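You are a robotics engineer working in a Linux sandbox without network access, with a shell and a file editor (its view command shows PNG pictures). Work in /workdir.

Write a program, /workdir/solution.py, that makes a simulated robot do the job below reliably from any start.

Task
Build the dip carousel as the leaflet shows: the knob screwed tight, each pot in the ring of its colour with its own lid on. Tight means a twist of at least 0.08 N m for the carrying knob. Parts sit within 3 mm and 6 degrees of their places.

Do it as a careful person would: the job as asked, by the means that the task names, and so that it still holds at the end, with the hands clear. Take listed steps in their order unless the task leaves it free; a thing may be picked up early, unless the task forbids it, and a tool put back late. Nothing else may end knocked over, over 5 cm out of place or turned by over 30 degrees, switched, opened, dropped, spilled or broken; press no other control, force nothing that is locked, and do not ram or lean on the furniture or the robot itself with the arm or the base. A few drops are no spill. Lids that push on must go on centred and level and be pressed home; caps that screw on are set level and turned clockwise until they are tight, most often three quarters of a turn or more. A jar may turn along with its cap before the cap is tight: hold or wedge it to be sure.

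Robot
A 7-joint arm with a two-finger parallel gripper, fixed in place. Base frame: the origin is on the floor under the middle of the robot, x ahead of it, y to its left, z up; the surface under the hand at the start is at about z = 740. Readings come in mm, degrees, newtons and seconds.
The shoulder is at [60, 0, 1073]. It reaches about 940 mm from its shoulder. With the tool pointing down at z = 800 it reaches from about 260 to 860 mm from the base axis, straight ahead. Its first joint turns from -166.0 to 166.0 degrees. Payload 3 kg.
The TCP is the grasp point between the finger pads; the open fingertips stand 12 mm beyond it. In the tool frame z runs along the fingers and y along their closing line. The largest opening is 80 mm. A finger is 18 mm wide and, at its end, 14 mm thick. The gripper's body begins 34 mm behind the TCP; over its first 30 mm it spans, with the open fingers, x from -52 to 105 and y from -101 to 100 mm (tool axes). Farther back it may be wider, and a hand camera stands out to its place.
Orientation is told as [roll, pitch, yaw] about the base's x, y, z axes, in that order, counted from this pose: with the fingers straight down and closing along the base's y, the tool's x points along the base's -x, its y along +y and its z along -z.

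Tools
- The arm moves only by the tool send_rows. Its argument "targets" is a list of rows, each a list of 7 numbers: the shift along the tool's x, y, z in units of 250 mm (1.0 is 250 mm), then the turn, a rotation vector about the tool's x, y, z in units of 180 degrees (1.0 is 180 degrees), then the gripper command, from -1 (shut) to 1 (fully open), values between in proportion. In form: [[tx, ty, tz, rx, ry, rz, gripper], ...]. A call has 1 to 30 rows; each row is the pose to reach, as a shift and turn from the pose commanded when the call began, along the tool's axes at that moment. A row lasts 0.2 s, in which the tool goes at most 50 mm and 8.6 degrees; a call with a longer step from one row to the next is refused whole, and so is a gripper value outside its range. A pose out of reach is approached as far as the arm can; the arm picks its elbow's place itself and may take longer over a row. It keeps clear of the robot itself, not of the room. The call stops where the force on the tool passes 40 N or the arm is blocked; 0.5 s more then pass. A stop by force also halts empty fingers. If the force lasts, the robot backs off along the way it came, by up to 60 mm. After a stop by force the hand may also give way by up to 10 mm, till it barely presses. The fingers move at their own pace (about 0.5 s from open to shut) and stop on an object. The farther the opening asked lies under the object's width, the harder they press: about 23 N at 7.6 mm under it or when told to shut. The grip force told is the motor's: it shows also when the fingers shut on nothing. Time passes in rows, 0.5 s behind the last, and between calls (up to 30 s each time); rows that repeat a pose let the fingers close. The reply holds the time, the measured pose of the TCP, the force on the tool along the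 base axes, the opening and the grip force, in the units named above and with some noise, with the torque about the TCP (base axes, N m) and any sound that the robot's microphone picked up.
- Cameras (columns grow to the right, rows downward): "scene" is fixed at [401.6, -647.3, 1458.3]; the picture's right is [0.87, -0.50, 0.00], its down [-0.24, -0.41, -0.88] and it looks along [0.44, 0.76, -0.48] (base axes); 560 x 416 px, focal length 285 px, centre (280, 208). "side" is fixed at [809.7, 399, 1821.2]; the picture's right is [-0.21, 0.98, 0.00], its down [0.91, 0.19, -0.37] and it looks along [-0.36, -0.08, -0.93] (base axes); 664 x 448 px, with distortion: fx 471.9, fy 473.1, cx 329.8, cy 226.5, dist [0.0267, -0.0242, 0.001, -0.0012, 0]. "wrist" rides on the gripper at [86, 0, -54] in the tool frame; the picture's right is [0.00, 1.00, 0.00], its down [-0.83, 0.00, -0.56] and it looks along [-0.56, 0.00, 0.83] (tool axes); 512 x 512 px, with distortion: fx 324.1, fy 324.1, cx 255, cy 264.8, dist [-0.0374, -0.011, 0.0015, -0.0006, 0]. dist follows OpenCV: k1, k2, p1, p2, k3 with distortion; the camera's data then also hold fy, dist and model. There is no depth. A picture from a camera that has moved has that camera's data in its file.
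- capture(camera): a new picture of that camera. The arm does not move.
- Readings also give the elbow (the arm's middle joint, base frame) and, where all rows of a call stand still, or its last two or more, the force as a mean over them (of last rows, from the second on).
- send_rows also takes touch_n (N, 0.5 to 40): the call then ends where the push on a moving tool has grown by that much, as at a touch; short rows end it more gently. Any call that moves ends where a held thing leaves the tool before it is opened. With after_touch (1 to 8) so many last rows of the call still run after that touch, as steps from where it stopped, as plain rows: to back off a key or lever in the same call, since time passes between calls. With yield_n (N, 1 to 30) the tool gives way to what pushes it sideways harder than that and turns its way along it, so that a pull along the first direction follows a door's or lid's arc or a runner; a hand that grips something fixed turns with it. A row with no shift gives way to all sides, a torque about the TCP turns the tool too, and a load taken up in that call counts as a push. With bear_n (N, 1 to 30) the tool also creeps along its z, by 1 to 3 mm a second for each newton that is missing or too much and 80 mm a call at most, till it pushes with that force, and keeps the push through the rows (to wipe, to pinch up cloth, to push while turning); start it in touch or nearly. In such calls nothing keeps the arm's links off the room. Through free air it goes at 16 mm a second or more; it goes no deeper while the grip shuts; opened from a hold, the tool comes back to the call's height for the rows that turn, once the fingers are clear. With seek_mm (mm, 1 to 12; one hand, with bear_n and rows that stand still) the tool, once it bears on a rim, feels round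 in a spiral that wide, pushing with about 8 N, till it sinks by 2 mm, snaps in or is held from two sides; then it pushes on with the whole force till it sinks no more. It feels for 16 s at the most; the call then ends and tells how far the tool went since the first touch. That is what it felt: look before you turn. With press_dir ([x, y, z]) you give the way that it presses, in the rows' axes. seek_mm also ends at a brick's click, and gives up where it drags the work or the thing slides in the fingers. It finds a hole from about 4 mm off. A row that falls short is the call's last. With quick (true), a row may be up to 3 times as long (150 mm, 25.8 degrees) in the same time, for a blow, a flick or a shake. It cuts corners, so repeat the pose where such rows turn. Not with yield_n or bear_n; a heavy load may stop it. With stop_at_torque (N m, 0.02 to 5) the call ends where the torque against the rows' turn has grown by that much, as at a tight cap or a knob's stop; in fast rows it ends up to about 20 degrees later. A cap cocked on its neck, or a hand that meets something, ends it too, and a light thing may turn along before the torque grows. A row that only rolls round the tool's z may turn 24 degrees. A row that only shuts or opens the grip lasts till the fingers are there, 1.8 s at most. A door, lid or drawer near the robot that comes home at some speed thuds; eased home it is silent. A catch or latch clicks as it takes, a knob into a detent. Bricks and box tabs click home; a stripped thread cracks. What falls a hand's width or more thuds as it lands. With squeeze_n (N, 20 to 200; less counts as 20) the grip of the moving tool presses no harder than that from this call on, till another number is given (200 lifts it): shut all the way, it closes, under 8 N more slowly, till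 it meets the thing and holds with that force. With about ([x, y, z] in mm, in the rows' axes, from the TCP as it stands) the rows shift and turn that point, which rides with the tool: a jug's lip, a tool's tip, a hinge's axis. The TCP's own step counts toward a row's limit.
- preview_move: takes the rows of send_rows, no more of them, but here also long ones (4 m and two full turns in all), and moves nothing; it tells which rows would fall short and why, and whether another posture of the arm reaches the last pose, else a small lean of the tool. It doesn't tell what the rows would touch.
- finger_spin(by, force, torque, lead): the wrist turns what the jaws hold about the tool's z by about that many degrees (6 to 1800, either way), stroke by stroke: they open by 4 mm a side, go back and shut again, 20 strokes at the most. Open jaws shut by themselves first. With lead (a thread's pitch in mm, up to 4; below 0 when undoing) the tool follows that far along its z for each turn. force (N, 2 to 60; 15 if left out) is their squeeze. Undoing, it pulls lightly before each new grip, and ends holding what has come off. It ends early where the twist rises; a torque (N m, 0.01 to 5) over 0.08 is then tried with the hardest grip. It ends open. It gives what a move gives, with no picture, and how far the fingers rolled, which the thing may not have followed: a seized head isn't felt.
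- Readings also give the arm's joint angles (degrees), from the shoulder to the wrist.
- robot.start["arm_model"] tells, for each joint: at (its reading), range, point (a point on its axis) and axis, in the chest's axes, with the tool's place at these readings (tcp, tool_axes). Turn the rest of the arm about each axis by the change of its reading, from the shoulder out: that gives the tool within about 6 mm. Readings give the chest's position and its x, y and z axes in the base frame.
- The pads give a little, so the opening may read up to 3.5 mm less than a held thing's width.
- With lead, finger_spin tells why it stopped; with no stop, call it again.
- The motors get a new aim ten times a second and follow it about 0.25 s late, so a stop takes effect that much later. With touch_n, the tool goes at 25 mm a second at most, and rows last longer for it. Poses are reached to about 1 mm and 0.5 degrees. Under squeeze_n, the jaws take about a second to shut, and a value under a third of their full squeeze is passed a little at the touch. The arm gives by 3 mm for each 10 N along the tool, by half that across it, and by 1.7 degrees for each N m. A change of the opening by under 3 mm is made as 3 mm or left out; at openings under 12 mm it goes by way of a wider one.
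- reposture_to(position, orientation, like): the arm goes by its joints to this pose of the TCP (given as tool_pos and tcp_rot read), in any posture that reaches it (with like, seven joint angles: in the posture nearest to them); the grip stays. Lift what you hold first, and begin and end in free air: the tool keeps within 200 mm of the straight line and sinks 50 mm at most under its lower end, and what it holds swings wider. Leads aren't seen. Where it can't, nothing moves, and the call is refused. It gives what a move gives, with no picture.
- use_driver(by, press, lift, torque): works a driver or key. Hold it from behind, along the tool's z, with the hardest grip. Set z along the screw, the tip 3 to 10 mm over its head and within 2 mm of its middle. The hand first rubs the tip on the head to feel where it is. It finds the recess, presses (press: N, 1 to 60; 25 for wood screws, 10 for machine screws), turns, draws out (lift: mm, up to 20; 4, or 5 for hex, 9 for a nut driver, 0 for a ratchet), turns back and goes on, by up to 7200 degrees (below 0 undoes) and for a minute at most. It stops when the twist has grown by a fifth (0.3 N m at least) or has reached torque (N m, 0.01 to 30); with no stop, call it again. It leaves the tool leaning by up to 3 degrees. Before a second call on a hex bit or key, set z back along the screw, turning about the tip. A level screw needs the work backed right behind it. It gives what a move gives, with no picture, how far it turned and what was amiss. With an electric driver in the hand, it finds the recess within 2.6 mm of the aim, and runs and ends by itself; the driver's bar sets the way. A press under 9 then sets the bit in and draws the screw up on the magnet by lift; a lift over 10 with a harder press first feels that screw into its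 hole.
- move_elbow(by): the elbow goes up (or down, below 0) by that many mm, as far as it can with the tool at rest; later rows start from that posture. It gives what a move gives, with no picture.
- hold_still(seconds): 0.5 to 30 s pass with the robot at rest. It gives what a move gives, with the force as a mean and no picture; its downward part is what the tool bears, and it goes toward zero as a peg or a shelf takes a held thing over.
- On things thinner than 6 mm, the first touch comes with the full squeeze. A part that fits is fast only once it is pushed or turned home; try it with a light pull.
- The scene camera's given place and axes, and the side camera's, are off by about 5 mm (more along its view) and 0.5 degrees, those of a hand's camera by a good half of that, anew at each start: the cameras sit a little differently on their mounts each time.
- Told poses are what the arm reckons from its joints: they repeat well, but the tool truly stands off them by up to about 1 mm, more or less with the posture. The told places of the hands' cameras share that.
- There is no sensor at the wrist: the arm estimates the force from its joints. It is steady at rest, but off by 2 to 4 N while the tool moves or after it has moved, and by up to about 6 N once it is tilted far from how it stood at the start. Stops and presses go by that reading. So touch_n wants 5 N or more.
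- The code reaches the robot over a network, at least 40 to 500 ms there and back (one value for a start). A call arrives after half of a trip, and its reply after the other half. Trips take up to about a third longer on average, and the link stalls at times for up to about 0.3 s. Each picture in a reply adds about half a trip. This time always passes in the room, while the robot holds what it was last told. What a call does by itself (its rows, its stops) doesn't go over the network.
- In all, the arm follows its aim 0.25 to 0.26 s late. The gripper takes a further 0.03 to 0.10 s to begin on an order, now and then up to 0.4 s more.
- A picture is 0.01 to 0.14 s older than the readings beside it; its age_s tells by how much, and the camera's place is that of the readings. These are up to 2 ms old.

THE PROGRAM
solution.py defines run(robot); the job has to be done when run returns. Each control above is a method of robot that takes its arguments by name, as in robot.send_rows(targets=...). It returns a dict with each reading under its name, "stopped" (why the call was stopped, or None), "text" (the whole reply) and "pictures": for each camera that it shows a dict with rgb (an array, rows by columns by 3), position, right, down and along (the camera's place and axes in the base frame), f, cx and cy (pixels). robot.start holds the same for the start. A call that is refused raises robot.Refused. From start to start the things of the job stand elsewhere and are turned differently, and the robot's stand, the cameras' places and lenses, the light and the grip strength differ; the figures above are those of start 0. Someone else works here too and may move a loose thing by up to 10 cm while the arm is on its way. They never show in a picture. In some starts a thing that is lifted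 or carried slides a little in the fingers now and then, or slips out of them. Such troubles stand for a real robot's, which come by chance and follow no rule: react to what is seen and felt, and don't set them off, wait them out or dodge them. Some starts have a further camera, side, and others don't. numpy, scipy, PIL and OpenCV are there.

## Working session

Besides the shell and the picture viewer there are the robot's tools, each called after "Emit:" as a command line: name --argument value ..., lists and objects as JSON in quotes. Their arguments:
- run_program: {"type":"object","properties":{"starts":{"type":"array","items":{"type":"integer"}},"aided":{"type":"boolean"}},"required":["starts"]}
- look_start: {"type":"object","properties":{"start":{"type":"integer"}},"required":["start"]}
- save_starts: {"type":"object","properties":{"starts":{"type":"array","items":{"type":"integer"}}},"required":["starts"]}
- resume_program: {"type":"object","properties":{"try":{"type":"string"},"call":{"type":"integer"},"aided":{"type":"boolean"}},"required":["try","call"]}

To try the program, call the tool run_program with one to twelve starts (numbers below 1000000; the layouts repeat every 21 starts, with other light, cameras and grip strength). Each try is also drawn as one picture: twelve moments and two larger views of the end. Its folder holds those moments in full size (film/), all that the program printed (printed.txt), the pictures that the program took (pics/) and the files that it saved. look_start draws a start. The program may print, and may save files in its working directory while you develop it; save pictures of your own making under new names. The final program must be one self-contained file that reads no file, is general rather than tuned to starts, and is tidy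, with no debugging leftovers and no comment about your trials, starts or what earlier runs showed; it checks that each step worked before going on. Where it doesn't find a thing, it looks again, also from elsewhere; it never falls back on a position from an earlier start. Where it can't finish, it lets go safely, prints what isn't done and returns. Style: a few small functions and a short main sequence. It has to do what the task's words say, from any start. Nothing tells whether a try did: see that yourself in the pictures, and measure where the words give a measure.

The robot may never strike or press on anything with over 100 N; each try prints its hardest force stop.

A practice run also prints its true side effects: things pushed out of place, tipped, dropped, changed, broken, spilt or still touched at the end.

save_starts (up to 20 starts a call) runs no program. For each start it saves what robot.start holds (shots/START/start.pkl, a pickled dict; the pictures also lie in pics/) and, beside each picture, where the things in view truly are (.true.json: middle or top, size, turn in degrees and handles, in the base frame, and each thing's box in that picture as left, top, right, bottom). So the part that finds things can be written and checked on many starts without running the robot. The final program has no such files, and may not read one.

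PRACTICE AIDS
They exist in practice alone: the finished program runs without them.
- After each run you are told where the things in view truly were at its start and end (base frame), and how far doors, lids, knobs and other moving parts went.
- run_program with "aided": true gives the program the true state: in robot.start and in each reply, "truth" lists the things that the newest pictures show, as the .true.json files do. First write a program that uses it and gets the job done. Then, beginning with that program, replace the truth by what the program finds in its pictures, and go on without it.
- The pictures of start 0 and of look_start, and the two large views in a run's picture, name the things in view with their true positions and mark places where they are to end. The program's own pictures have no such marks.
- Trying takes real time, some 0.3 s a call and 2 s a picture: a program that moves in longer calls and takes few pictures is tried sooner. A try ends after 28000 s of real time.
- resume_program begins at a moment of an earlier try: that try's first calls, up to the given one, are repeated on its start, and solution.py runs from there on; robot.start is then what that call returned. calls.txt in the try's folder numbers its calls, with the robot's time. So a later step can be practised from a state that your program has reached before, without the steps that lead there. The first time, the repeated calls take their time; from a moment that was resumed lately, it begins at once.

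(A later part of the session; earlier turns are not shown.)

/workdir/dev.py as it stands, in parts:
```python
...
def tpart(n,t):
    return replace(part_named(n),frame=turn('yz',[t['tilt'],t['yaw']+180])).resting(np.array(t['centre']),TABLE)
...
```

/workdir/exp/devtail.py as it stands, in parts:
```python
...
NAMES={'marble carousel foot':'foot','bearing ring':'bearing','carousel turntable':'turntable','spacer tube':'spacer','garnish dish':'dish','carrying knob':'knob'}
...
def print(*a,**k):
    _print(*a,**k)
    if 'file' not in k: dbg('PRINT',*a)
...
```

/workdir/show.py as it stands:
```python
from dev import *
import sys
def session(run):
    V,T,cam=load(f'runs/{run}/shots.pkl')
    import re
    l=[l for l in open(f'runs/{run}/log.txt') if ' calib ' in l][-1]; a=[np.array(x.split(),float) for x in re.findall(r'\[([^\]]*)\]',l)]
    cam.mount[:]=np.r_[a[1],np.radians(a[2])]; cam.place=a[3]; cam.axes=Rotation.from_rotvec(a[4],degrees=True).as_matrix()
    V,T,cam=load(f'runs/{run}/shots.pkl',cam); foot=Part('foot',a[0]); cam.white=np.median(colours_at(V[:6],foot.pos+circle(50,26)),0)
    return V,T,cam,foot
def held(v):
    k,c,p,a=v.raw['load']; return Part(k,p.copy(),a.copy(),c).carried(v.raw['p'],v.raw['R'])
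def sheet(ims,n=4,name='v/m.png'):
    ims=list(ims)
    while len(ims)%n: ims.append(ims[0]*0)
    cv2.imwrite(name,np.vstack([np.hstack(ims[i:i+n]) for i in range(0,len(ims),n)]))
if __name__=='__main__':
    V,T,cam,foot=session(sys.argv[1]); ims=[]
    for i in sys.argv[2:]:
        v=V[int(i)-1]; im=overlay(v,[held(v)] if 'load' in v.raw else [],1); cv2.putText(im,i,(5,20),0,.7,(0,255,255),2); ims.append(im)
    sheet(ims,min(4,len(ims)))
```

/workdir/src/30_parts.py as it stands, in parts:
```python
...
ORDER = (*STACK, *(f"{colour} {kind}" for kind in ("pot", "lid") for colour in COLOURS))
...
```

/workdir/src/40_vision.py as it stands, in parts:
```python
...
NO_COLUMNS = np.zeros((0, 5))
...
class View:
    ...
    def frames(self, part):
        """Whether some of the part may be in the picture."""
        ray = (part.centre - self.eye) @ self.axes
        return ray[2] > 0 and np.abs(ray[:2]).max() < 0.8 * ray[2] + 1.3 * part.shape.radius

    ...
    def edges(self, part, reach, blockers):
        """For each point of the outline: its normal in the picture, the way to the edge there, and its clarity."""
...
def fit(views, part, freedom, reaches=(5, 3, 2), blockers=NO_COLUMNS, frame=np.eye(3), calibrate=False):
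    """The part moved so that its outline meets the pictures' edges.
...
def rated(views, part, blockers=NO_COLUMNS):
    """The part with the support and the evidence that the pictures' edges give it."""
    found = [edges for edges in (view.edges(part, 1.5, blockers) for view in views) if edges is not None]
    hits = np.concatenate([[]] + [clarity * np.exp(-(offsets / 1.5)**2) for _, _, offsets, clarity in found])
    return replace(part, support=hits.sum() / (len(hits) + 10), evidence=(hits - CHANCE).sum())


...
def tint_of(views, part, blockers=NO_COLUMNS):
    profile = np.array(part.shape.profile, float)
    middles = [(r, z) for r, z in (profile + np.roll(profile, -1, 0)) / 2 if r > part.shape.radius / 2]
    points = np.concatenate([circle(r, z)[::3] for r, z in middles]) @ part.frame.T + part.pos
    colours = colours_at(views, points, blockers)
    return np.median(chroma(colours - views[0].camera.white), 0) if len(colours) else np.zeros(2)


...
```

Emit:
run_program --starts '[63,64,65,66,67,68,70]' --aided true

```text
start 63: the program ran to its end; ended at 1193 s after 415 calls; force stops 0; side effects: none; picture: runs/020_start63/film.png
truly, at the start (base frame, mm): bearing ring middle [461.0, 718.0, 747.0], turned 106.0 degrees; carousel turntable middle [638.0, 666.0, 753.0], turned 82.0 degrees; spacer tube middle [627.0, 436.0, 765.0], turned 101.0 degrees; garnish dish middle [438.0, 562.0, 747.0], turned 57.0 degrees; red dip pot middle [782.0, -21.0, 762.0], turned 76.0 degrees; red pot lid middle [480.0, 118.0, 755.0], turned 78.0 degrees; yellow dip pot middle [522.0, -61.0, 762.0], turned 58.0 degrees; yellow pot lid middle [647.0, 49.0, 755.0], turned 150.0 degrees; green dip pot middle [595.0, 154.0, 762.0], turned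 167.0 degrees; green pot lid middle [391.0, 113.0, 755.0], turned 72.0 degrees; blue dip pot middle [413.0, -38.0, 762.0], turned 48.0 degrees; blue pot lid middle [512.0, 439.0, 755.0], turned -18.0 degrees; purple dip pot middle [595.0, -133.0, 762.0], turned 91.0 degrees; purple pot lid middle [604.0, -39.0, 755.0], turned -94.0 degrees; carrying knob middle [424.0, 337.0, 756.0], turned 152.0 degrees; marble carousel foot middle [600.0, 290.0, 806.0], turned -90.0 degrees
truly, at the end (base frame, mm): bearing ring middle [600.0, 290.0, 773.0], turned 76.0 degrees; carousel turntable middle [600.0, 290.0, 793.0], turned -27.0 degrees; spacer tube middle [600.0, 290.0, 831.0], turned 143.0 degrees; garnish dish middle [600.0, 290.0, 863.0], turned 19.0 degrees; red dip pot middle [569.0, 228.0, 812.0], turned -114.0 degrees; red pot lid middle [569.0, 227.0, 842.0], turned 118.0 degrees; yellow dip pot middle [650.0, 241.0, 812.0], turned -1.0 degrees; yellow pot lid middle [649.0, 242.0, 842.0], turned 90.0 degrees; green dip pot middle [663.0, 323.0, 812.0], turned 97.0 degrees; green pot lid middle [662.0, 323.0, 842.0], turned -88.0 degrees; blue dip pot middle [589.0, 359.0, 812.0], turned 99.0 degrees; blue pot lid middle [589.0, 359.0, 842.0], turned 73.0 degrees; purple dip pot middle [532.0, 300.0, 812.0], turned -170.0 degrees; purple pot lid middle [533.0, 299.0, 842.0], turned 6.0 degrees; carrying knob middle [600.0, 290.0, 881.0], turned -83.0 degrees; carousel leaflet middle [834.0, 279.0, 873.0], turned -79.0 degrees
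the dish is not where it was
The carousel is built.

start 64: the program ran to its end; ended at 1165 s after 627 calls; force stops 0; side effects: cp cup was pushed out of place; picture: runs/020_start64/film.png
truly, at the start (base frame, mm): bearing ring middle [411.0, 555.0, 747.0], turned 94.0 degrees; carousel turntable middle [602.0, 700.0, 753.0], turned -170.0 degrees; spacer tube middle [450.0, 323.0, 765.0], turned -60.0 degrees; garnish dish middle [415.0, 705.0, 747.0], turned -97.0 degrees; red dip pot middle [661.0, -46.0, 762.0], turned -156.0 degrees; red pot lid middle [490.0, 260.0, 755.0], turned 82.0 degrees; yellow dip pot middle [707.0, 68.0, 762.0], turned -126.0 degrees; yellow pot lid middle [447.0, 442.0, 755.0], turned -171.0 degrees; green dip pot middle [690.0, 261.0, 762.0], turned -71.0 degrees; green pot lid middle [393.0, 230.0, 755.0], turned 56.0 degrees; blue dip pot middle [569.0, 136.0, 762.0], turned -178.0 degrees; blue pot lid middle [457.0, 109.0, 755.0], turned 74.0 degrees; purple dip pot middle [698.0, 153.0, 762.0], turned 21.0 degrees; purple pot lid middle [470.0, 15.0, 755.0], turned 35.0 degrees; carrying knob middle [628.0, 196.0, 756.0], turned 175.0 degrees; marble carousel foot middle [600.0, 390.0, 806.0], turned -90.0 degrees
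truly, at the end (base frame, mm): bearing ring middle [411.0, 555.0, 747.0], turned 94.0 degrees; carousel turntable middle [602.0, 700.0, 753.0], turned -170.0 degrees; spacer tube middle [450.0, 323.0, 765.0], turned -60.0 degrees; garnish dish middle [415.0, 705.0, 747.0], turned -97.0 degrees; red dip pot middle [661.0, -46.0, 762.0], turned -156.0 degrees; red pot lid middle [490.0, 260.0, 755.0], turned 82.0 degrees; yellow dip pot middle [707.0, 68.0, 762.0], turned -126.0 degrees; yellow pot lid middle [447.0, 442.0, 755.0], turned -171.0 degrees; green dip pot middle [690.0, 261.0, 762.0], turned -71.0 degrees; green pot lid middle [393.0, 230.0, 755.0], turned 56.0 degrees; blue dip pot middle [569.0, 136.0, 762.0], turned -178.0 degrees; blue pot lid middle [457.0, 109.0, 755.0], turned 74.0 degrees; purple dip pot middle [698.0, 153.0, 762.0], turned 21.0 degrees; purple pot lid middle [470.0, 15.0, 755.0], turned 35.0 degrees; carrying knob middle [628.0, 196.0, 756.0], turned 175.0 degrees; marble carousel foot middle [600.0, 390.0, 806.0], turned -90.0 degrees
the bearing lies askew in the jaws
the bearing does not go in
the bearing does not go in
the bearing does not go in
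the bearing does not go in
the bearing does not go in
the bearing does not go in
the bearing does not go in
the bearing does not go in
the bearing does not go in
the bearing does not go in
the bearing does not go in
the bearing does not go in
the bearing does not go in
the bearing does not go in
the bearing does not go in
Not done: bearing, turntable, spacer, dish, knob, red pot, yellow pot, green pot, blue pot, purple pot, red lid, yellow lid, green lid, blue lid, purple lid.

start 65: the program ran to its end; ended at 1936 s after 862 calls; force stops 0; side effects: none; picture: runs/020_start65/film.png
truly, at the start (base frame, mm): bearing ring middle [398.0, 140.0, 747.0], turned -50.0 degrees; carousel turntable middle [134.0, 642.0, 753.0], turned 34.0 degrees; spacer tube middle [156.0, 337.0, 765.0], turned -54.0 degrees; garnish dish middle [319.0, 532.0, 747.0], turned -79.0 degrees; red dip pot middle [708.0, 116.0, 762.0], turned 100.0 degrees; red pot lid middle [343.0, 223.0, 755.0], turned 15.0 degrees; yellow dip pot middle [742.0, 336.0, 762.0], turned -108.0 degrees; yellow pot lid middle [221.0, 271.0, 755.0], turned -81.0 degrees; green dip pot middle [531.0, 339.0, 762.0], turned -39.0 degrees; green pot lid middle [557.0, 117.0, 755.0], turned 111.0 degrees; blue dip pot middle [481.0, 283.0, 762.0], turned 137.0 degrees; blue pot lid middle [621.0, 197.0, 755.0], turned -26.0 degrees; purple dip pot middle [819.0, 269.0, 762.0], turned 116.0 degrees; purple pot lid middle [474.0, 35.0, 755.0], turned 165.0 degrees; carrying knob middle [345.0, 105.0, 756.0], turned 122.0 degrees; wheel knob middle [675.0, 11.0, 751.0], turned -45.0 degrees
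truly, at the end (base frame, mm): bearing ring middle [396.0, 381.0, 773.0], turned -8.0 degrees; carousel turntable middle [396.0, 382.0, 793.0], turned -6.0 degrees; spacer tube middle [157.0, 338.0, 765.0], turned -43.0 degrees; garnish dish middle [319.0, 532.0, 747.0], turned -79.0 degrees; red dip pot middle [708.0, 116.0, 762.0], turned 100.0 degrees; red pot lid middle [343.0, 223.0, 755.0], turned 15.0 degrees; yellow dip pot middle [742.0, 336.0, 762.0], turned -108.0 degrees; yellow pot lid middle [221.0, 271.0, 755.0], turned -81.0 degrees; green dip pot middle [531.0, 339.0, 762.0], turned -39.0 degrees; green pot lid middle [557.0, 117.0, 755.0], turned 111.0 degrees; blue dip pot middle [481.0, 283.0, 762.0], turned 137.0 degrees; blue pot lid middle [621.0, 197.0, 755.0], turned -26.0 degrees; purple dip pot middle [819.0, 269.0, 762.0], turned 116.0 degrees; purple pot lid middle [474.0, 35.0, 755.0], turned 165.0 degrees; carrying knob middle [345.0, 105.0, 756.0], turned 122.0 degrees; marble carousel foot middle [396.0, 382.0, 806.0], turned -45.0 degrees
the arm did not get to its pose (stopped in row 3: the held thing left the tool; the commanded pose is now the measured one)
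the arm did not get to its pose (out of reach)
the arm did not get to its pose (out of reach)
the arm did not get to its pose (out of reach)
the arm did not get to its pose (out of reach)
the arm did not get to its pose (out of reach)
the arm did not get to its pose (out of reach)
the arm did not get to its pose (out of reach)
the arm did not get to its pose (out of reach)
the arm did not get to its pose (out of reach)
the arm did not get to its pose (out of reach)
the arm did not get to its pose (out of reach)
the arm did not get to its pose (out of reach)
the arm did not get to its pose (out of reach)
the arm did not get to its pose (out of reach)
the arm did not get to its pose (out of reach)
Not done: spacer, dish, knob, red pot, yellow pot, green pot, blue pot, purple pot, red lid, yellow lid, green lid, blue lid, purple lid.

start 66: the program ran to its end; ended at 1361 s after 610 calls; force stops 0; side effects: none; picture: runs/020_start66/film.png
truly, at the start (base frame, mm): bearing ring middle [437.0, 439.0, 747.0], turned -70.0 degrees; carousel turntable middle [652.0, 545.0, 753.0], turned -47.0 degrees; spacer tube middle [457.0, 736.0, 765.0], turned -105.0 degrees; garnish dish middle [410.0, 562.0, 747.0], turned 59.0 degrees; red dip pot middle [713.0, -31.0, 762.0], turned 23.0 degrees; red pot lid middle [605.0, -104.0, 755.0], turned 130.0 degrees; yellow dip pot middle [839.0, -48.0, 762.0], turned -69.0 degrees; yellow pot lid middle [485.0, 271.0, 755.0], turned -36.0 degrees; green dip pot middle [727.0, 161.0, 762.0], turned -112.0 degrees; green pot lid middle [507.0, 163.0, 755.0], turned -123.0 degrees; blue dip pot middle [627.0, 141.0, 762.0], turned -177.0 degrees; blue pot lid middle [439.0, 63.0, 755.0], turned 44.0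 degrees; purple dip pot middle [759.0, 73.0, 762.0], turned 57.0 degrees; purple pot lid middle [614.0, 18.0, 755.0], turned 17.0 degrees; carrying knob middle [496.0, 354.0, 756.0], turned -38.0 degrees; marble carousel foot middle [650.0, 290.0, 806.0], turned -90.0 degrees
truly, at the end (base frame, mm): bearing ring middle [649.0, 290.0, 773.0], turned -150.0 degrees; carousel turntable middle [650.0, 290.0, 793.0], turned -27.0 degrees; spacer tube middle [457.0, 736.0, 765.0], turned -105.0 degrees; garnish dish middle [410.0, 562.0, 747.0], turned 59.0 degrees; red dip pot middle [713.0, -31.0, 762.0], turned 23.0 degrees; red pot lid middle [605.0, -104.0, 755.0], turned 130.0 degrees; yellow dip pot middle [839.0, -48.0, 762.0], turned -69.0 degrees; yellow pot lid middle [485.0, 271.0, 755.0], turned -36.0 degrees; green dip pot middle [727.0, 161.0, 762.0], turned -112.0 degrees; green pot lid middle [507.0, 163.0, 755.0], turned -123.0 degrees; blue dip pot middle [627.0, 141.0, 762.0], turned -177.0 degrees; blue pot lid middle [439.0, 63.0, 755.0], turned 44.0 degrees; purple dip pot middle [759.0, 73.0, 762.0], turned 57.0 degrees; purple pot lid middle [614.0, 18.0, 755.0], turned 17.0 degrees; carrying knob middle [496.0, 354.0, 756.0], turned -38.0 degrees; press leaflet middle [904.0, -490.0, 873.0], turned -90.0 degrees
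the spacer is not where it was
the spacer was not found
there is no room to take the spacer
the spacer was not found
the spacer was not found
the spacer was not found
the spacer is not where it was
it found no way there; nothing moved
there is no room to take the spacer
there is no room to take the spacer
there is no room to take the spacer
Not done: spacer, dish, knob, red pot, yellow pot, green pot, blue pot, purple pot, red lid, yellow lid, green lid, blue lid, purple lid.

start 67: the program ran to its end; ended at 873 s after 315 calls; force stops 13, the hardest at 58 N; side effects: none; picture: runs/020_start67/film.png
truly, at the start (base frame, mm): bearing ring middle [394.0, 528.0, 747.0], turned 173.0 degrees; carousel turntable middle [590.0, 625.0, 753.0], turned -50.0 degrees; spacer tube middle [376.0, 444.0, 765.0], turned -126.0 degrees; garnish dish middle [390.0, 667.0, 747.0], turned -87.0 degrees; red dip pot middle [426.0, 157.0, 762.0], turned 77.0 degrees; red pot lid middle [841.0, 53.0, 755.0], turned 57.0 degrees; yellow dip pot middle [608.0, 138.0, 762.0], turned -100.0 degrees; yellow pot lid middle [448.0, 410.0, 755.0], turned 92.0 degrees; green dip pot middle [707.0, 228.0, 762.0], turned -70.0 degrees; green pot lid middle [423.0, 292.0, 755.0], turned 78.0 degrees; blue dip pot middle [523.0, 243.0, 762.0], turned 44.0 degrees; blue pot lid middle [714.0, 135.0, 755.0], turned 111.0 degrees; purple dip pot middle [561.0, -9.0, 762.0], turned 63.0 degrees; purple pot lid middle [534.0, 115.0, 755.0], turned -91.0 degrees; carrying knob middle [385.0, 374.0, 756.0], turned 74.0 degrees; marble carousel foot middle [600.0, 390.0, 806.0], turned -90.0 degrees
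truly, at the end (base frame, mm): bearing ring middle [600.0, 390.0, 773.0], turned 153.0 degrees; carousel turntable middle [600.0, 390.0, 793.0], turned -60.0 degrees; spacer tube middle [600.0, 390.0, 831.0], turned -144.0 degrees; garnish dish middle [600.0, 390.0, 863.0], turned -116.0 degrees; red dip pot middle [541.0, 355.0, 812.0], turned -173.0 degrees; red pot lid middle [841.0, 53.0, 755.0], turned 57.0 degrees; yellow dip pot middle [614.0, 322.0, 812.0], turned -81.0 degrees; yellow pot lid middle [448.0, 410.0, 755.0], turned 92.0 degrees; green dip pot middle [670.0, 383.0, 812.0], turned -43.0 degrees; green pot lid middle [423.0, 292.0, 755.0], turned 78.0 degrees; blue dip pot middle [628.0, 454.0, 812.0], turned 73.0 degrees; blue pot lid middle [714.0, 135.0, 755.0], turned 111.0 degrees; purple dip pot middle [547.0, 436.0, 812.0], turned -43.0 degrees; purple pot lid middle [534.0, 115.0, 755.0], turned -91.0 degrees; carrying knob middle [600.0, 390.0, 881.0], turned 174.0 degrees; carousel leaflet middle [869.0, 332.0, 873.0], turned -87.0 degrees
its limit at 52 N (the readings are from after the stop); the commanded pose is now the measured one)
the arm did not get to its pose (stopped in row 2: the force on the tool passed its limit at 46 N (the readings are from after the stop); the commanded pose is now the measured one)
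the arm did not get to its pose (stopped in row 2: the force on the tool passed its limit at 51 N (the readings are from after the stop); the commanded pose is now the measured one)
the arm did not get to its pose (stopped in row 3: the force on the tool passed its limit at 46 N (the readings are from after the stop); the commanded pose is now the measured one)
the arm did not get to its pose (stopped in row 2: the force on the tool passed its limit at 40 N (the readings are from after the stop); the commanded pose is now the measured one)
the arm did not get to its pose (stopped in row 9: the force on the tool passed its limit at 50 N (the readings are from after the stop); the commanded pose is now the measured one)
the arm did not get to its pose (stopped in row 2: the force on the tool passed its limit at 42 N (the readings are from after the stop); the commanded pose is now the measured one)
the arm did not get to its pose (stopped in row 2: the force on the tool passed its limit at 44 N (the readings are from after the stop); the commanded pose is now the measured one)
the arm did not get to its pose (stopped in row 2: the force on the tool passed its limit at 56 N (the readings are from after the stop); the commanded pose is now the measured one)
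the arm did not get to its pose (stopped in row 2: the force on the tool passed its limit at 48 N (the readings are from after the stop); the commanded pose is now the measured one)
the arm did not get to its pose (stopped in row 2: the force on the tool passed its limit at 40 N (the readings are from after the stop); the commanded pose is now the measured one)
the arm did not get to its pose (stopped in row 3: the force on the tool passed its limit at 40 N (the readings are from after the stop); the commanded pose is now the measured one)
the arm did not get to its pose (stopped in row 9: the force on the tool passed its limit at 58 N (the readings are from after the stop); the commanded pose is now the measured one)
row 1 steps farther than a row can; nothing moved
row 1 steps farther than a row can; nothing moved
row 1 steps farther than a row can; nothing moved
Not done: red lid, yellow lid, green lid, blue lid, purple lid.

start 68: the program ran to its end; ended at 1137 s after 438 calls; force stops 0; side effects: none; picture: runs/020_start68/film.png
truly, at the start (base frame, mm): bearing ring middle [543.0, 436.0, 747.0], turned 91.0 degrees; carousel turntable middle [729.0, 492.0, 753.0], turned 149.0 degrees; spacer tube middle [628.0, 281.0, 765.0], turned -10.0 degrees; garnish dish middle [532.0, 641.0, 747.0], turned -173.0 degrees; red dip pot middle [777.0, -37.0, 762.0], turned -120.0 degrees; red pot lid middle [884.0, 6.0, 755.0], turned -128.0 degrees; yellow dip pot middle [786.0, 92.0, 762.0], turned -42.0 degrees; yellow pot lid middle [528.0, 356.0, 755.0], turned 16.0 degrees; green dip pot middle [638.0, -148.0, 762.0], turned -163.0 degrees; green pot lid middle [608.0, 170.0, 755.0], turned -122.0 degrees; blue dip pot middle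 [780.0, -131.0, 762.0], turned 47.0 degrees; blue pot lid middle [548.0, 53.0, 755.0], turned 54.0 degrees; purple dip pot middle [568.0, -66.0, 762.0], turned -150.0 degrees; purple pot lid middle [672.0, -37.0, 755.0], turned -19.0 degrees; carrying knob middle [640.0, 92.0, 756.0], turned 16.0 degrees
truly, at the end (base frame, mm): bearing ring middle [750.0, 240.0, 773.0], turned 60.0 degrees; carousel turntable middle [750.0, 240.0, 793.0], turned 137.0 degrees; spacer tube middle [750.0, 240.0, 831.0], turned -110.0 degrees; garnish dish middle [750.0, 240.0, 863.0], turned 177.0 degrees; red dip pot middle [799.0, 291.0, 812.0], turned -149.0 degrees; red pot lid middle [799.0, 290.0, 842.0], turned -108.0 degrees; yellow dip pot middle [717.0, 301.0, 812.0], turned 40.0 degrees; yellow pot lid middle [717.0, 300.0, 842.0], turned 26.0 degrees; green dip pot middle [682.0, 226.0, 812.0], turned -162.0 degrees; green pot lid middle [683.0, 226.0, 842.0], turned -11.0 degrees; blue dip pot middle [741.0, 170.0, 812.0], turned 107.0 degrees; blue pot lid middle [742.0, 170.0, 842.0], turned -65.0 degrees; purple dip pot middle [814.0, 210.0, 812.0], turned -179.0 degrees; purple pot lid middle [813.0, 210.0, 842.0], turned -49.0 degrees; carrying knob middle [750.0, 240.0, 881.0], turned 120.0 degrees; marble carousel foot middle [750.0, 240.0, 806.0], turned -90.0 degrees
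the arm did not get to its pose (stopped in row 3: the held thing left the tool; the commanded pose is now the measured one)
the knob does not go in
the arm did not get to its pose (out of reach)
The carousel is built.

start 70: the program ran to its end; ended at 1002 s after 360 calls; force stops 0; side effects: none; picture: runs/020_start70/film.png
truly, at the start (base frame, mm): bearing ring middle [488.0, 394.0, 747.0], turned 146.0 degrees; carousel turntable middle [628.0, 605.0, 753.0], turned -49.0 degrees; spacer tube middle [423.0, 297.0, 765.0], turned 60.0 degrees; garnish dish middle [423.0, 766.0, 747.0], turned -94.0 degrees; red dip pot middle [755.0, 183.0, 762.0], turned -17.0 degrees; red pot lid middle [736.0, 79.0, 755.0], turned 167.0 degrees; yellow dip pot middle [744.0, -23.0, 762.0], turned 128.0 degrees; yellow pot lid middle [515.0, 302.0, 755.0], turned -87.0 degrees; green dip pot middle [890.0, 116.0, 762.0], turned 81.0 degrees; green pot lid middle [463.0, 200.0, 755.0], turned -149.0 degrees; blue dip pot middle [614.0, 208.0, 762.0], turned 149.0 degrees; blue pot lid middle [616.0, 98.0, 755.0], turned -150.0 degrees; purple dip pot middle [607.0, -44.0, 762.0], turned -84.0 degrees; purple pot lid middle [470.0, 89.0, 755.0], turned -1.0 degrees; carrying knob middle [442.0, 594.0, 756.0], turned -22.0 degrees; wheel knob middle [585.0, -120.0, 751.0], turned -90.0 degrees
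truly, at the end (base frame, mm): bearing ring middle [650.0, 341.0, 773.0], turned 134.0 degrees; carousel turntable middle [650.0, 341.0, 793.0], turned -40.0 degrees; spacer tube middle [650.0, 340.0, 831.0], turned 49.0 degrees; garnish dish middle [650.0, 340.0, 863.0], turned -105.0 degrees; red dip pot middle [606.0, 287.0, 812.0], turned 123.0 degrees; red pot lid middle [607.0, 288.0, 842.0], turned -43.0 degrees; yellow dip pot middle [687.0, 281.0, 812.0], turned -112.0 degrees; yellow pot lid middle [686.0, 281.0, 842.0], turned -148.0 degrees; green dip pot middle [717.0, 357.0, 812.0], turned 20.0 degrees; green pot lid middle [717.0, 358.0, 842.0], turned 130.0 degrees; blue dip pot middle [654.0, 411.0, 812.0], turned -151.0 degrees; blue pot lid middle [654.0, 411.0, 842.0], turned -150.0 degrees; purple dip pot middle [584.0, 366.0, 812.0], turned -163.0 degrees; purple pot lid middle [585.0, 365.0, 842.0], turned 68.0 degrees; carrying knob middle [650.0, 340.0, 881.0], turned -59.0 degrees; marble carousel foot middle [650.0, 340.0, 806.0], turned -91.0 degrees
The carousel is built.
```

```bash
cd /workdir; head -30 runs/020_start64/log.txt | cut -c1-330
```

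```text
#11 p5 t21 calib [599.96 390.35 740.00] [1.04 -0.41 0.82] [0.36 0.29 -0.16] [85.30 -0.35 -54.00] [-26.91 -26.85 87.11] [0.54 0.39 0.56 0.56]
#15 p6 t31 unwind [25.40 -27.50 46.40 138.50 20.30 67.80 -17.20] [162.40 406.80 1100.80]
#16 p6 t33 unwound [73.90 -18.00 1.90 133.70 0.50 64.50 -45.30] [170.20 436.50 1099.30]
#50 p23 t86 survey green lid:0.54 spacer:0.51 turntable:0.47 purple lid:0.39 yellow pot:0.39 dish:0.38 red lid:0.35 blue lid:0.34 blue pot:0.34 yellow lid:0.33 red pot:0.33 bearing:0.33 green pot:0.32 missing {'purple pot', 'knob'}
#50 p23 t86 costs bearing 29.23 False
#50 p23 t86 pick bearing yaw-az 3.26 tilt 0 r 480.95
#54 p24 t124 confirm bearing 0.52 [9.05 -7.79 0.00] [8.33 -892.36 0.00]
#57 p24 t130 grip 43.30 [0.47 -0.04 -0.60] q [-15.80 32.10 -22.00 133.70 36.50 19.70 -29.20] [15.21 -3.19]
#61 p25 t142    load bearing still 0.07 moved 0.22 [6.01 0.01 0.26] 0.27 TRUE [-128.32 214.18 152.22] 0
#61 p25 t142 PRINT the bearing lies askew in the jaws
#61 p25 t142    state [599.60 390.90 904.80] 42.90 [37.60 31.20 -2.00 99.80 1.60 49.10 -45.00] T[411, 555, 747] y94 t0
#64 p25 t151 parked [507.09 545.07 747.00] 0.00 0 [-0.03 0.65 -1.10]
#71 p27 t167 costs bearing 7.53 False
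#71 p27 t167 pick bearing yaw-az 49.36 tilt 0 r 704.98
#74 p28 t178 confirm bearing 0.48 [-0.29 0.15 0.00] [95.81 -9.78 0.00]
#77 p28 t183 grip 43.80 [-0.11 -0.32 -0.10] q [46.60 53.30 4.80 85.80 -5.80 41.10 -46.30] [41.09 -49.33]
#80 p29 t188    load bearing still 0.07 moved 0.34 [-2.72 0.03 -2.68] 1.00 TRUE [-128.76 215.07 150.80] 0
#82 p29 t192 down bearing [0 0] yaw-az 44.31 tilt 0.90 above end 43.30 [-1.30 -2.70 2.30] q [35.80 32.80 0.00 99.80 -0.60 48.10 -43.70] [47.66 -43.63] T[411, 555, 747] y94 t0
#84 p29 t195 down bearing [1.80 0] yaw-az 44.21 tilt 0.90 above end 43.19 [-0.30 -4.20 0.00] q [36.10 32.90 -0.20 99.70 -1.10 48.00 -43.20] [47.81 -43.53] T[411, 555, 747] y94 t0
#86 p29 t197 down bearing [-1.80 0] yaw-az 44.42 tilt 0.90 above end 43.30 [-1.40 -0.90 1.70] q [35.60 32.60 0.10 100.10 -0.70 48.00 -43.80] [47.51 -43.73] T[411, 555, 747] y94 t0
#88 p29 t200 down bearing [3.60 0] yaw-az 44.10 tilt 0.90 above end 43.02 [0.90 -1.60 0.40] q [35.90 32.90 0.10 99.90 -1.10 47.40 -43.20] [47.95 -43.42] T[411, 555, 747] y94 t0
#90 p29 t202 down bearing [-3.60 0] yaw-az 44.53 tilt 0.90 above end 43.20 [-0.30 -2.60 0.60] q [35.30 32.40 0.30 100.50 -0.80 47.80 -43.90] [47.37 -43.84] T[411, 555, 747] y94 t0
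#92 p29 t205 down bearing [0 1.80] yaw-az 44.20 tilt 0.90 above end 43.20 [-0.80 -1.80 0.40] q [35.50 32.70 0.40 100.00 -0.90 48.00 -43.50] [47.52 -43.52] T[411, 555, 747] y94 t0
#94 p29 t207 down bearing [0 -1.80] yaw-az 44.42 tilt 0.90 above end 43.00 [-0.60 -2.40 1.20] q [35.50 32.90 0.30 99.90 -1.40 47.70 -43.30] [47.80 -43.74] T[411, 555, 747] y94 t0
#96 p29 t210 down bearing [5.40 0] yaw-az 43.99 tilt 0.90 above end 43.29 [-2.10 -2.40 1.30] q [35.60 33.60 0.60 98.50 -1.10 48.90 -43.20] [48.10 -43.32] T[411, 555, 747] y94 t0
#98 p29 t212 down bearing [-5.40 0] yaw-az 44.64 tilt 0.90 above end 43.10 [-0.30 -1.50 0.50] q [35.10 32.00 0.50 101.20 -1.40 47.30 -43.60] [47.22 -43.94] T[411, 555, 747] y94 t0
#98 p29 t212 PRINT the bearing does not go in
#98 p29 t212    state [598.00 381.80 886.10] 43.80 [35.10 32.00 0.50 101.20 -1.40 47.30 -43.60] T[411, 555, 747] y94 t0
#101 p29 t219 parked [507.09 545.07 748.55] 4.10 5 [-0.08 0.40 1.48]
#108 p31 t234 costs bearing 7.53 False
```

```bash
cd /workdir && sed -n 1,45p runs/020_start65/log.txt | cut -c1-330
```

```text
#11 p5 t22 calib [395.35 381.70 740.00] [-0.91 2.01 0.91] [-0.03 -0.03 0.09] [84.89 0.45 -54.25] [-26.77 -26.84 87.19] [0.70 0.55 0.69 0.73]
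#15 p6 t32 unwind [25.40 -35.60 56.80 137.50 29.40 72.00 -24.70] [69.40 419.10 1100.00]
#16 p6 t35 unwound [89.40 -18.20 -0.70 133.90 -0.20 64.20 -44.90] [69.90 449.70 1099.90]
#43 p19 t78 unwind [24.00 3.80 -46.10 114.40 2.00 88.00 -1.90] [497.00 -169.80 1100.10]
#44 p19 t80 unwound [-20.50 -18.00 -0.80 133.70 -0.20 64.50 -45.10] [479.50 -163.40 1100.10]
#51 p22 t92 unwind [24.00 4.10 45.70 114.00 -2.40 88.10 2.30] [231.20 438.00 1099.20]
#52 p22 t94 unwound [67.00 -18.20 1.60 134.00 0.50 64.00 -45.50] [223.60 419.20 1099.30]
#54 p23 t97 survey turntable:0.70 yellow pot:0.64 dish:0.62 red lid:0.60 purple pot:0.58 red pot:0.58 blue lid:0.58 spacer:0.58 blue pot:0.57 bearing:0.56 purple lid:0.55 yellow lid:0.55 green pot:0.55 green lid:0.52 knob:0.41/90 missing set()
#54 p23 t97 costs bearing 15.28 False
#54 p23 t97 pick bearing yaw-az 37.51 tilt 5 r 365.97
#57 p24 t130 confirm bearing 0.74 [0.24 0.38 0.00] [0.39 0.36 0.00]
#60 p24 t137 grip 42.50 [-0.69 -0.26 -0.58] q [38.50 20.00 -11.80 156.40 8.70 8.50 -41.40] [9.24 -21.01]
#63 p25 t143    load bearing still 0.68 moved 0.69 [0.10 -0.12 -0.15] 0.38 TRUE [1.10 -0.00 -0.20] 0
#65 p25 t150 down bearing [0 0] yaw-az 51.35 tilt 5.10 above end -0.20 [-0.10 -0.20 -0.10] q [56.10 17.50 -6.60 133.60 -3.80 32.30 -46.80] [38.30 -45.66] T[396, 381, 836] y-8 t0
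#72 p27 t164 inspect bearing 0.68 [-0.06 -0.90 -0.78] 0.09 T[396, 381, 773] y-8 t0
#72 p27 t164 costs turntable 7.53 False
#72 p27 t164 pick turntable yaw-az 46.48 tilt 0 r 644.74
#75 p28 t176 confirm turntable 0.43 [1.00 1.09 0.00] [-0.19 -0.29 0.00]
#78 p28 t183 grip 29.70 [-0.11 -0.11 0.20] q [66.30 45.60 17.80 102.30 -22.00 35.50 -32.90] [33.44 -46.56]
#81 p29 t190    load turntable still 0.44 moved 0.54 [-1.71 -0.27 0.24] 0.03 TRUE [-1.19 -0.32 0.20] 0
#83 p29 t213 down turntable [0 0] yaw-az 41.30 tilt 0.00 above end -0.60 [1.50 -0.20 -2.30] q [36.80 17.00 11.10 135.80 -6.70 27.80 -36.70] [34.72 -41.30] T[396, 382, 832] y-6 t0
#90 p31 t228 inspect turntable 0.61 [-0.21 -0.03 0.30] 0.10 T[396, 382, 793] y-6 t0
#90 p31 t228 costs spacer 8.85 False
#90 p31 t228 pick spacer yaw-az 25.98 tilt 5 r 348.97
#93 p32 t238 confirm spacer 0.49 [0.14 0.91 0.00] [0.18 -0.61 0.00]
#96 p32 t244 grip 25.30 [0.32 0.01 0.20] q [62.00 12.30 8.80 159.70 -18.50 13.60 -11.30] [12.40 -17.03]
#97 p32 t245 STOP send_rows stopped in row 3: the held thing left the tool; the commanded pose is now the measured one [155.80 336.20 842.30] 0.00
#97 p32 t245 PRINT the arm did not get to its pose (stopped in row 3: the held thing left the tool; the commanded pose is now the measured one)
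#97 p32 t245    state [155.80 336.20 842.30] 0.00 [58.70 -1.70 15.70 162.50 -4.30 23.50 -21.50] T[157, 338, 765] y-43 t0
#104 p34 t261 rings -95.69 [0.78 0.77 0.78 0.77 0.80]
#104 p34 t261 inspect spacer 0.17 [-0.63 -0.78 -2.42] 2.96 T[157, 338, 765] y-43 t0
#134 p48 t312 unwind [32.10 3.70 -46.20 114.30 1.90 87.70 -1.80] [516.60 -108.40 1099.60]
#135 p48 t315 unwound [-12.60 -18.20 -0.90 133.90 -0.10 64.20 -45.00] [497.70 -104.10 1100.10]
#142 p51 t326 unwind [31.30 4.00 46.50 114.00 -2.40 88.10 2.20] [168.20 457.70 1100.30]
#143 p51 t328 unwound [76.60 -18.20 0.10 133.90 -0.10 64.10 -45.10] [163.90 438.00 1100.00]
#145 p52 t331 survey yellow pot:0.66 dish:0.62 purple pot:0.59 blue pot:0.58 yellow lid:0.58 purple lid:0.57 red lid:0.57 blue lid:0.56 spacer:0.55 green pot:0.54 green lid:0.54 red pot:0.53 knob:0.43/90 missing set()
#149 p53 t354 PRINT the arm did not get to its pose (out of reach)
#149 p53 t354    state [114.50 286.00 936.50] 80.10 [124.30 -56.20 -55.90 173.70 -64.00 57.60 79.60] T[157, 338, 765] y-43 t0
#150 p53 t356 unwind [124.30 -56.20 -55.90 173.70 -64.00 57.60 79.60] [114.30 286.00 1100.30]
#151 p53 t360 unwound [78.00 -18.00 1.20 133.60 0.50 64.40 -45.30] [143.60 442.80 1099.80]
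#157 p55 t377 rings -95.65 [0.78 0.76 0.77 0.76 0.80]
#157 p55 t377 inspect spacer 0.21 [-0.51 -0.48 -2.61] 3.55 T[157, 338, 765] y-43 t0
#194 p73 t439 survey dish:0.69 yellow pot:0.64 yellow lid:0.61 red pot:0.58 spacer:0.58 purple pot:0.56 blue lid:0.55 purple lid:0.55 green lid:0.55 green pot:0.54 red lid:0.53 blue pot:0.53 knob:0.40/90 missing set()
#197 p74 t463 PRINT the arm did not get to its pose (out of reach)
#197 p74 t463    state [165.10 269.80 935.70] 80.10 [21.00 -60.90 59.40 173.80 67.70 61.90 -79.90] T[157, 338, 765] y-43 t0
```

```bash
cd /workdir && python show.py 020_start64 2 3 6 7 8 11 14 24 && cp v/m.png v/m1.png
```

```text
(no output)
```

View /workdir/v/m1.png

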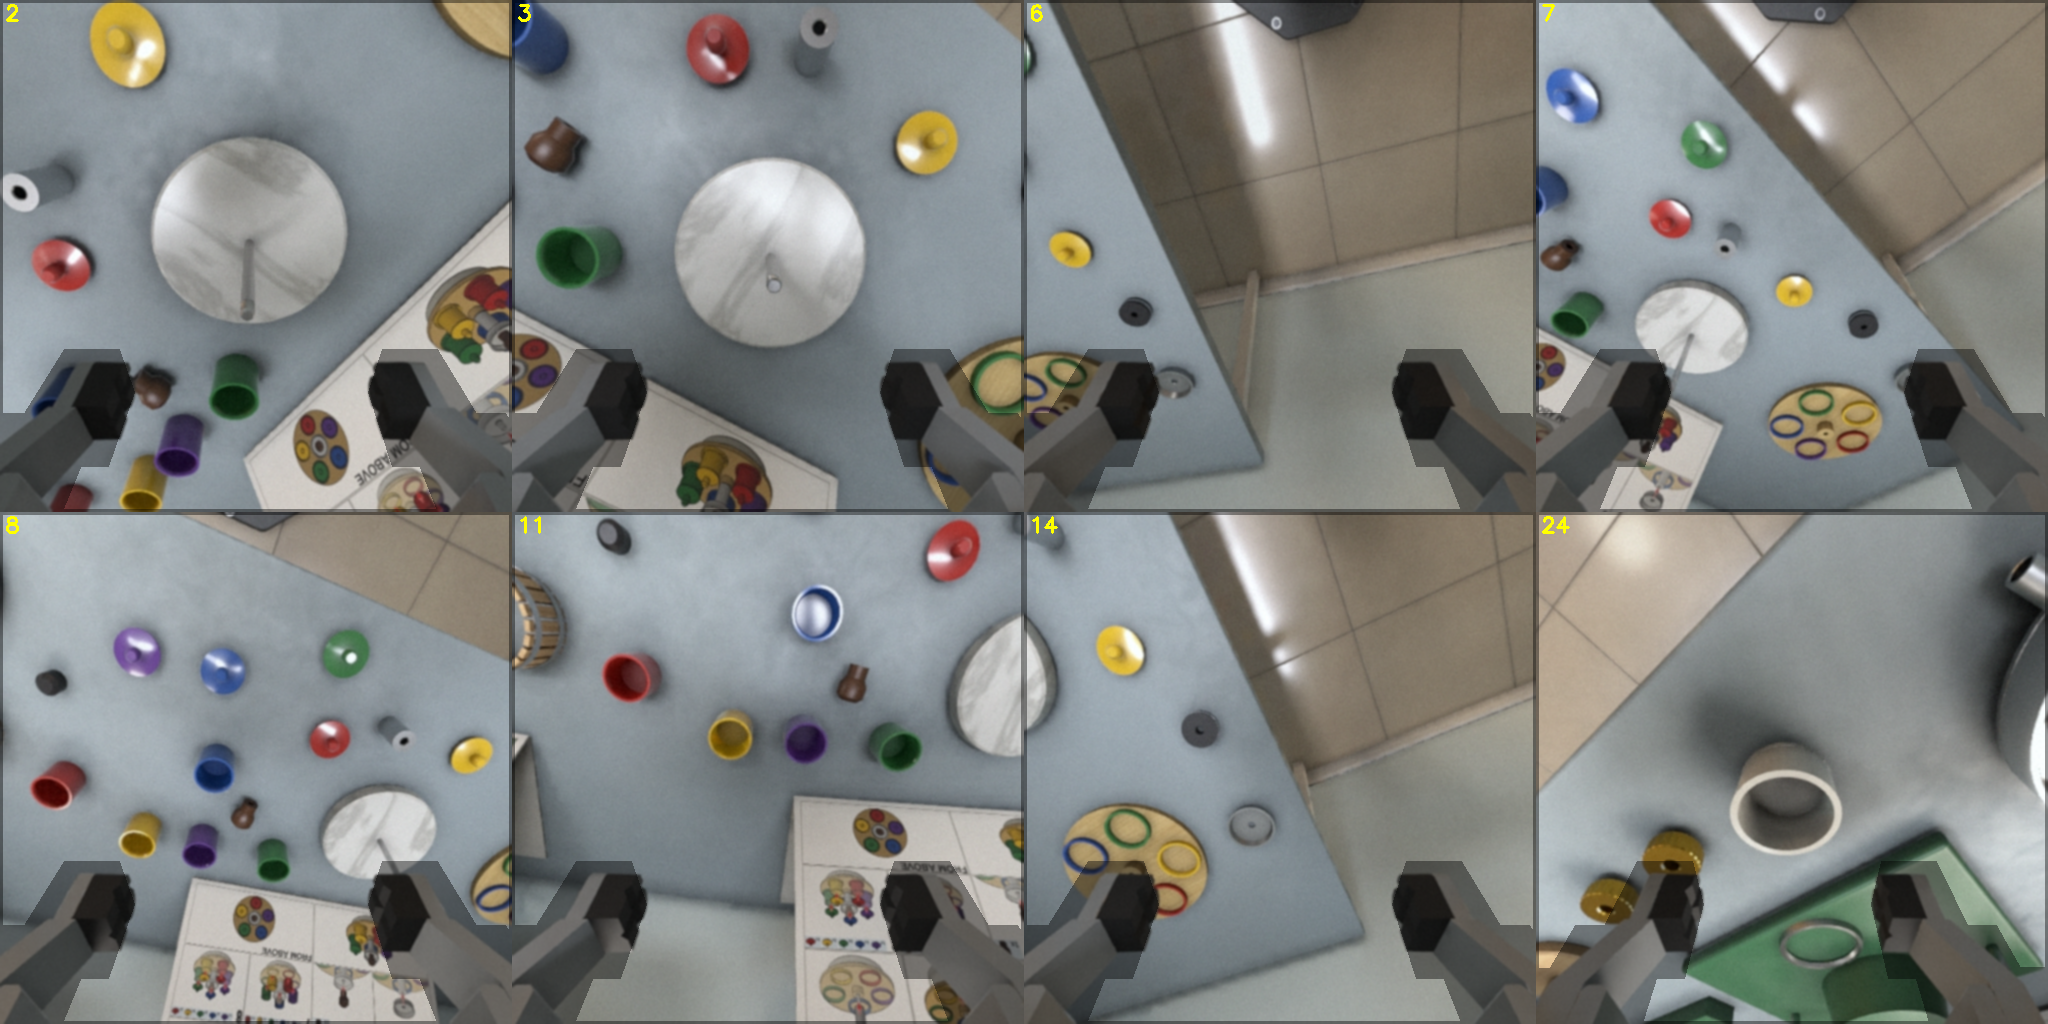

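```bash
cd /workdir && cat > t18.py <<'E'
from show import *
V,T,cam,foot=session(sys.argv[1])
T0={}
for v in V[:23]:
    for t in v.raw['truth']: T0.setdefault(NAMES.get(t['name'],t['name']),t)
print('grain',[round(v.grain,1) for v in V[:23]])
print(V[0].raw.keys(), V[0].raw['f'],V[0].raw['dist'], [round(v.raw.get('age_s',0),2) for v in V[:23]])
for n in ORDER:
    p=tpart(n,T0[n])
    q=fit(V[1:23],p,(5,5,0,0,0,15))
    print(n,round(q.support,2),np.round(q.centre-p.centre,1),'chroma',np.round(np.linalg.norm(tint_of(V[1:23],q)),2),[f"{rated([v],q).support:.2f}/{fit([v],q,(3,3,0,0,0,0),(3,2)).support:.2f}" for v in V[1:23] if v.frames(q) and v.edges(q,1.5,NO_COLUMNS) is not None][:9])
E
python t18.py 020_start64; python t18.py 020_start65 | head -5
```

```text
grain [2.7, 2.8, 2.6, 2.5, 2.5, 2.3, 2.7, 2.7, 2.8, 2.8, 2.7, 2.9, 2.6, 2.4, 2.4, 2.9, 2.5, 2.8, 2.8, 2.8, 2.7, 2.6, 2.3]
dict_keys(['position', 'right', 'down', 'along', 'f', 'cx', 'cy', 'fy', 'dist', 'model', 'age_s', 'rgb', 'p', 'R', 'width', 'truth', 'n']) 324.1 [-0.0374 -0.011   0.0015 -0.0006  0.    ] [0.05, 0.04, 0.04, 0.02, 0.05, 0.04, 0.02, 0.03, 0.03, 0.02, 0.05, 0.05, 0.04, 0.04, 0.03, 0.05, 0.04, 0.03, 0.03, 0.03, 0.03, 0.04, 0.03]
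bearing 0.34 [ 0.6 -1.   0. ] chroma 0.06 ['0.37/0.62', '0.26/0.63', '0.18/0.63', '0.45/0.66', '0.46/0.64', '0.18/0.66', '0.20/0.21', '0.47/0.47', '0.35/0.68']
turntable 0.47 [-1.2 -2.   0. ] chroma 0.39 ['0.16/0.16', '0.45/0.63', '0.58/0.59', '0.48/0.51', '0.34/0.62', '0.21/0.69', '0.39/0.74', '0.59/0.58', '0.44/0.64']
spacer 0.29 [3.5 1.2 0. ] chroma 0.07 ['0.26/0.65', '0.22/0.41', '0.29/0.60', '0.61/0.60', '0.12/0.47', '0.26/0.58', '0.40/0.65', '0.21/0.52', '0.33/0.34']
dish 0.37 [ 0.3 -3.7  0. ] chroma 0.05 ['0.25/0.45', '0.30/0.51', '0.32/0.42', '0.49/0.55', '0.43/0.51', '0.41/0.43', '0.30/0.49']
knob 0.21 [ 0.3 -0.2  0. ] chroma 0.24 ['0.25/0.28', '0.21/0.20', '0.10/0.12', '0.14/0.31', '0.39/0.51', '0.16/0.38', '0.08/0.08', '0.16/0.48', '0.23/0.40']
red pot 0.33 [0.4 0.9 0. ] chroma 0.59 ['0.23/0.29', '0.28/0.45', '0.52/0.56', '0.29/0.38', '0.28/0.44', '0.28/0.39', '0.21/0.34', '0.30/0.51', '0.30/0.38']
yellow pot 0.39 [0.7 0.5 0. ] chroma 0.79 ['0.17/0.36', '0.37/0.46', '0.38/0.42', '0.40/0.57', '0.54/0.67', '0.33/0.38', '0.36/0.36', '0.34/0.55']
green pot 0.32 [-0.8  1.1  0. ] chroma 0.36 ['0.43/0.43', '0.27/0.30', '0.17/0.18', '0.28/0.37', '0.32/0.41', '0.41/0.45', '0.20/0.55', '0.28/0.43', '0.36/0.41']
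blue pot 0.34 [0.5 0.5 0. ] chroma 0.49 ['0.14/0.16', '0.18/0.29', '0.37/0.46', '0.44/0.44', '0.28/0.44', '0.22/0.29', '0.53/0.59', '0.26/0.28', '0.21/0.37']
purple pot 0.29 [1.1 0.2 0. ] chroma 0.38 ['0.20/0.40', '0.07/0.11', '0.37/0.44', '0.33/0.43', '0.27/0.41', '0.37/0.38', '0.27/0.45', '0.24/0.32', '0.24/0.25']
red lid 0.35 [2. 1. 0.] chroma 0.64 ['0.41/0.49', '0.36/0.47', '0.19/0.21', '0.37/0.42', '0.35/0.59', '0.45/0.60', '0.26/0.54', '0.45/0.70', '0.31/0.64']
yellow lid 0.34 [ 1.8 -0.1  0. ] chroma 0.83 ['0.17/0.48', '0.31/0.48', '0.43/0.45', '0.29/0.46', '0.16/0.49', '0.56/0.66', '0.35/0.64', '0.30/0.67', '0.44/0.66']
green lid 0.37 [1.8 0.4 0. ] chroma 0.33 ['0.28/0.43', '0.24/0.42', '0.54/0.66', '0.22/0.40', '0.63/0.66', '0.20/0.53']
blue lid 0.34 [0.9 2.  0. ] chroma 0.51 ['0.24/0.27', '0.36/0.54', '0.37/0.50', '0.16/0.56', '0.03/0.08', '0.16/0.64', '0.64/0.67', '0.31/0.42']
purple lid 0.39 [ 1.2 -0.6  0. ] chroma 0.39 ['0.19/0.52', '0.49/0.60', '0.35/0.54', '0.61/0.64', '0.18/0.59']
grain [1.8, 1.7, 1.5, 1.8, 1.5, 1.4, 1.6, 1.8, 1.9, 1.9, 1.9, 1.7, 1.6, 1.4, 1.3, 1.3, 1.8, 2.5, 2.0, 2.0, 1.7, 1.6, 1.4]
dict_keys(['position', 'right', 'down', 'along', 'f', 'cx', 'cy', 'fy', 'dist', 'model', 'age_s', 'rgb', 'p', 'R', 'width', 'truth', 'n']) 324.1 [-0.0374 -0.011   0.0015 -0.0006  0.    ] [0.12, 0.13, 0.12, 0.13, 0.12, 0.12, 0.11, 0.12, 0.14, 0.12, 0.14, 0.11, 0.11, 0.14, 0.14, 0.12, 0.14, 0.12, 0.12, 0.12, 0.14, 0.14, 0.12]
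bearing 0.56 [0.9 0.3 0. ] chroma 0.04 ['0.45/0.45', '0.70/0.76', '0.50/0.52', '0.76/0.76', '0.55/0.62', '0.28/0.66', '0.25/0.81', '0.41/0.63', '0.58/0.65']
turntable 0.7 [-1.2 -1.3  0. ] chroma 0.41 ['0.63/0.65', '0.76/0.77', '0.73/0.78', '0.70/0.77', '0.69/0.73', '0.54/0.74', '0.59/0.67', '0.62/0.76']
spacer 0.59 [ 0.1 -1.5  0. ] chroma 0.08 ['0.40/0.48', '0.60/0.73', '0.66/0.66', '0.52/0.61', '0.57/0.57', '0.35/0.66', '0.66/0.66', '0.45/0.77']
```

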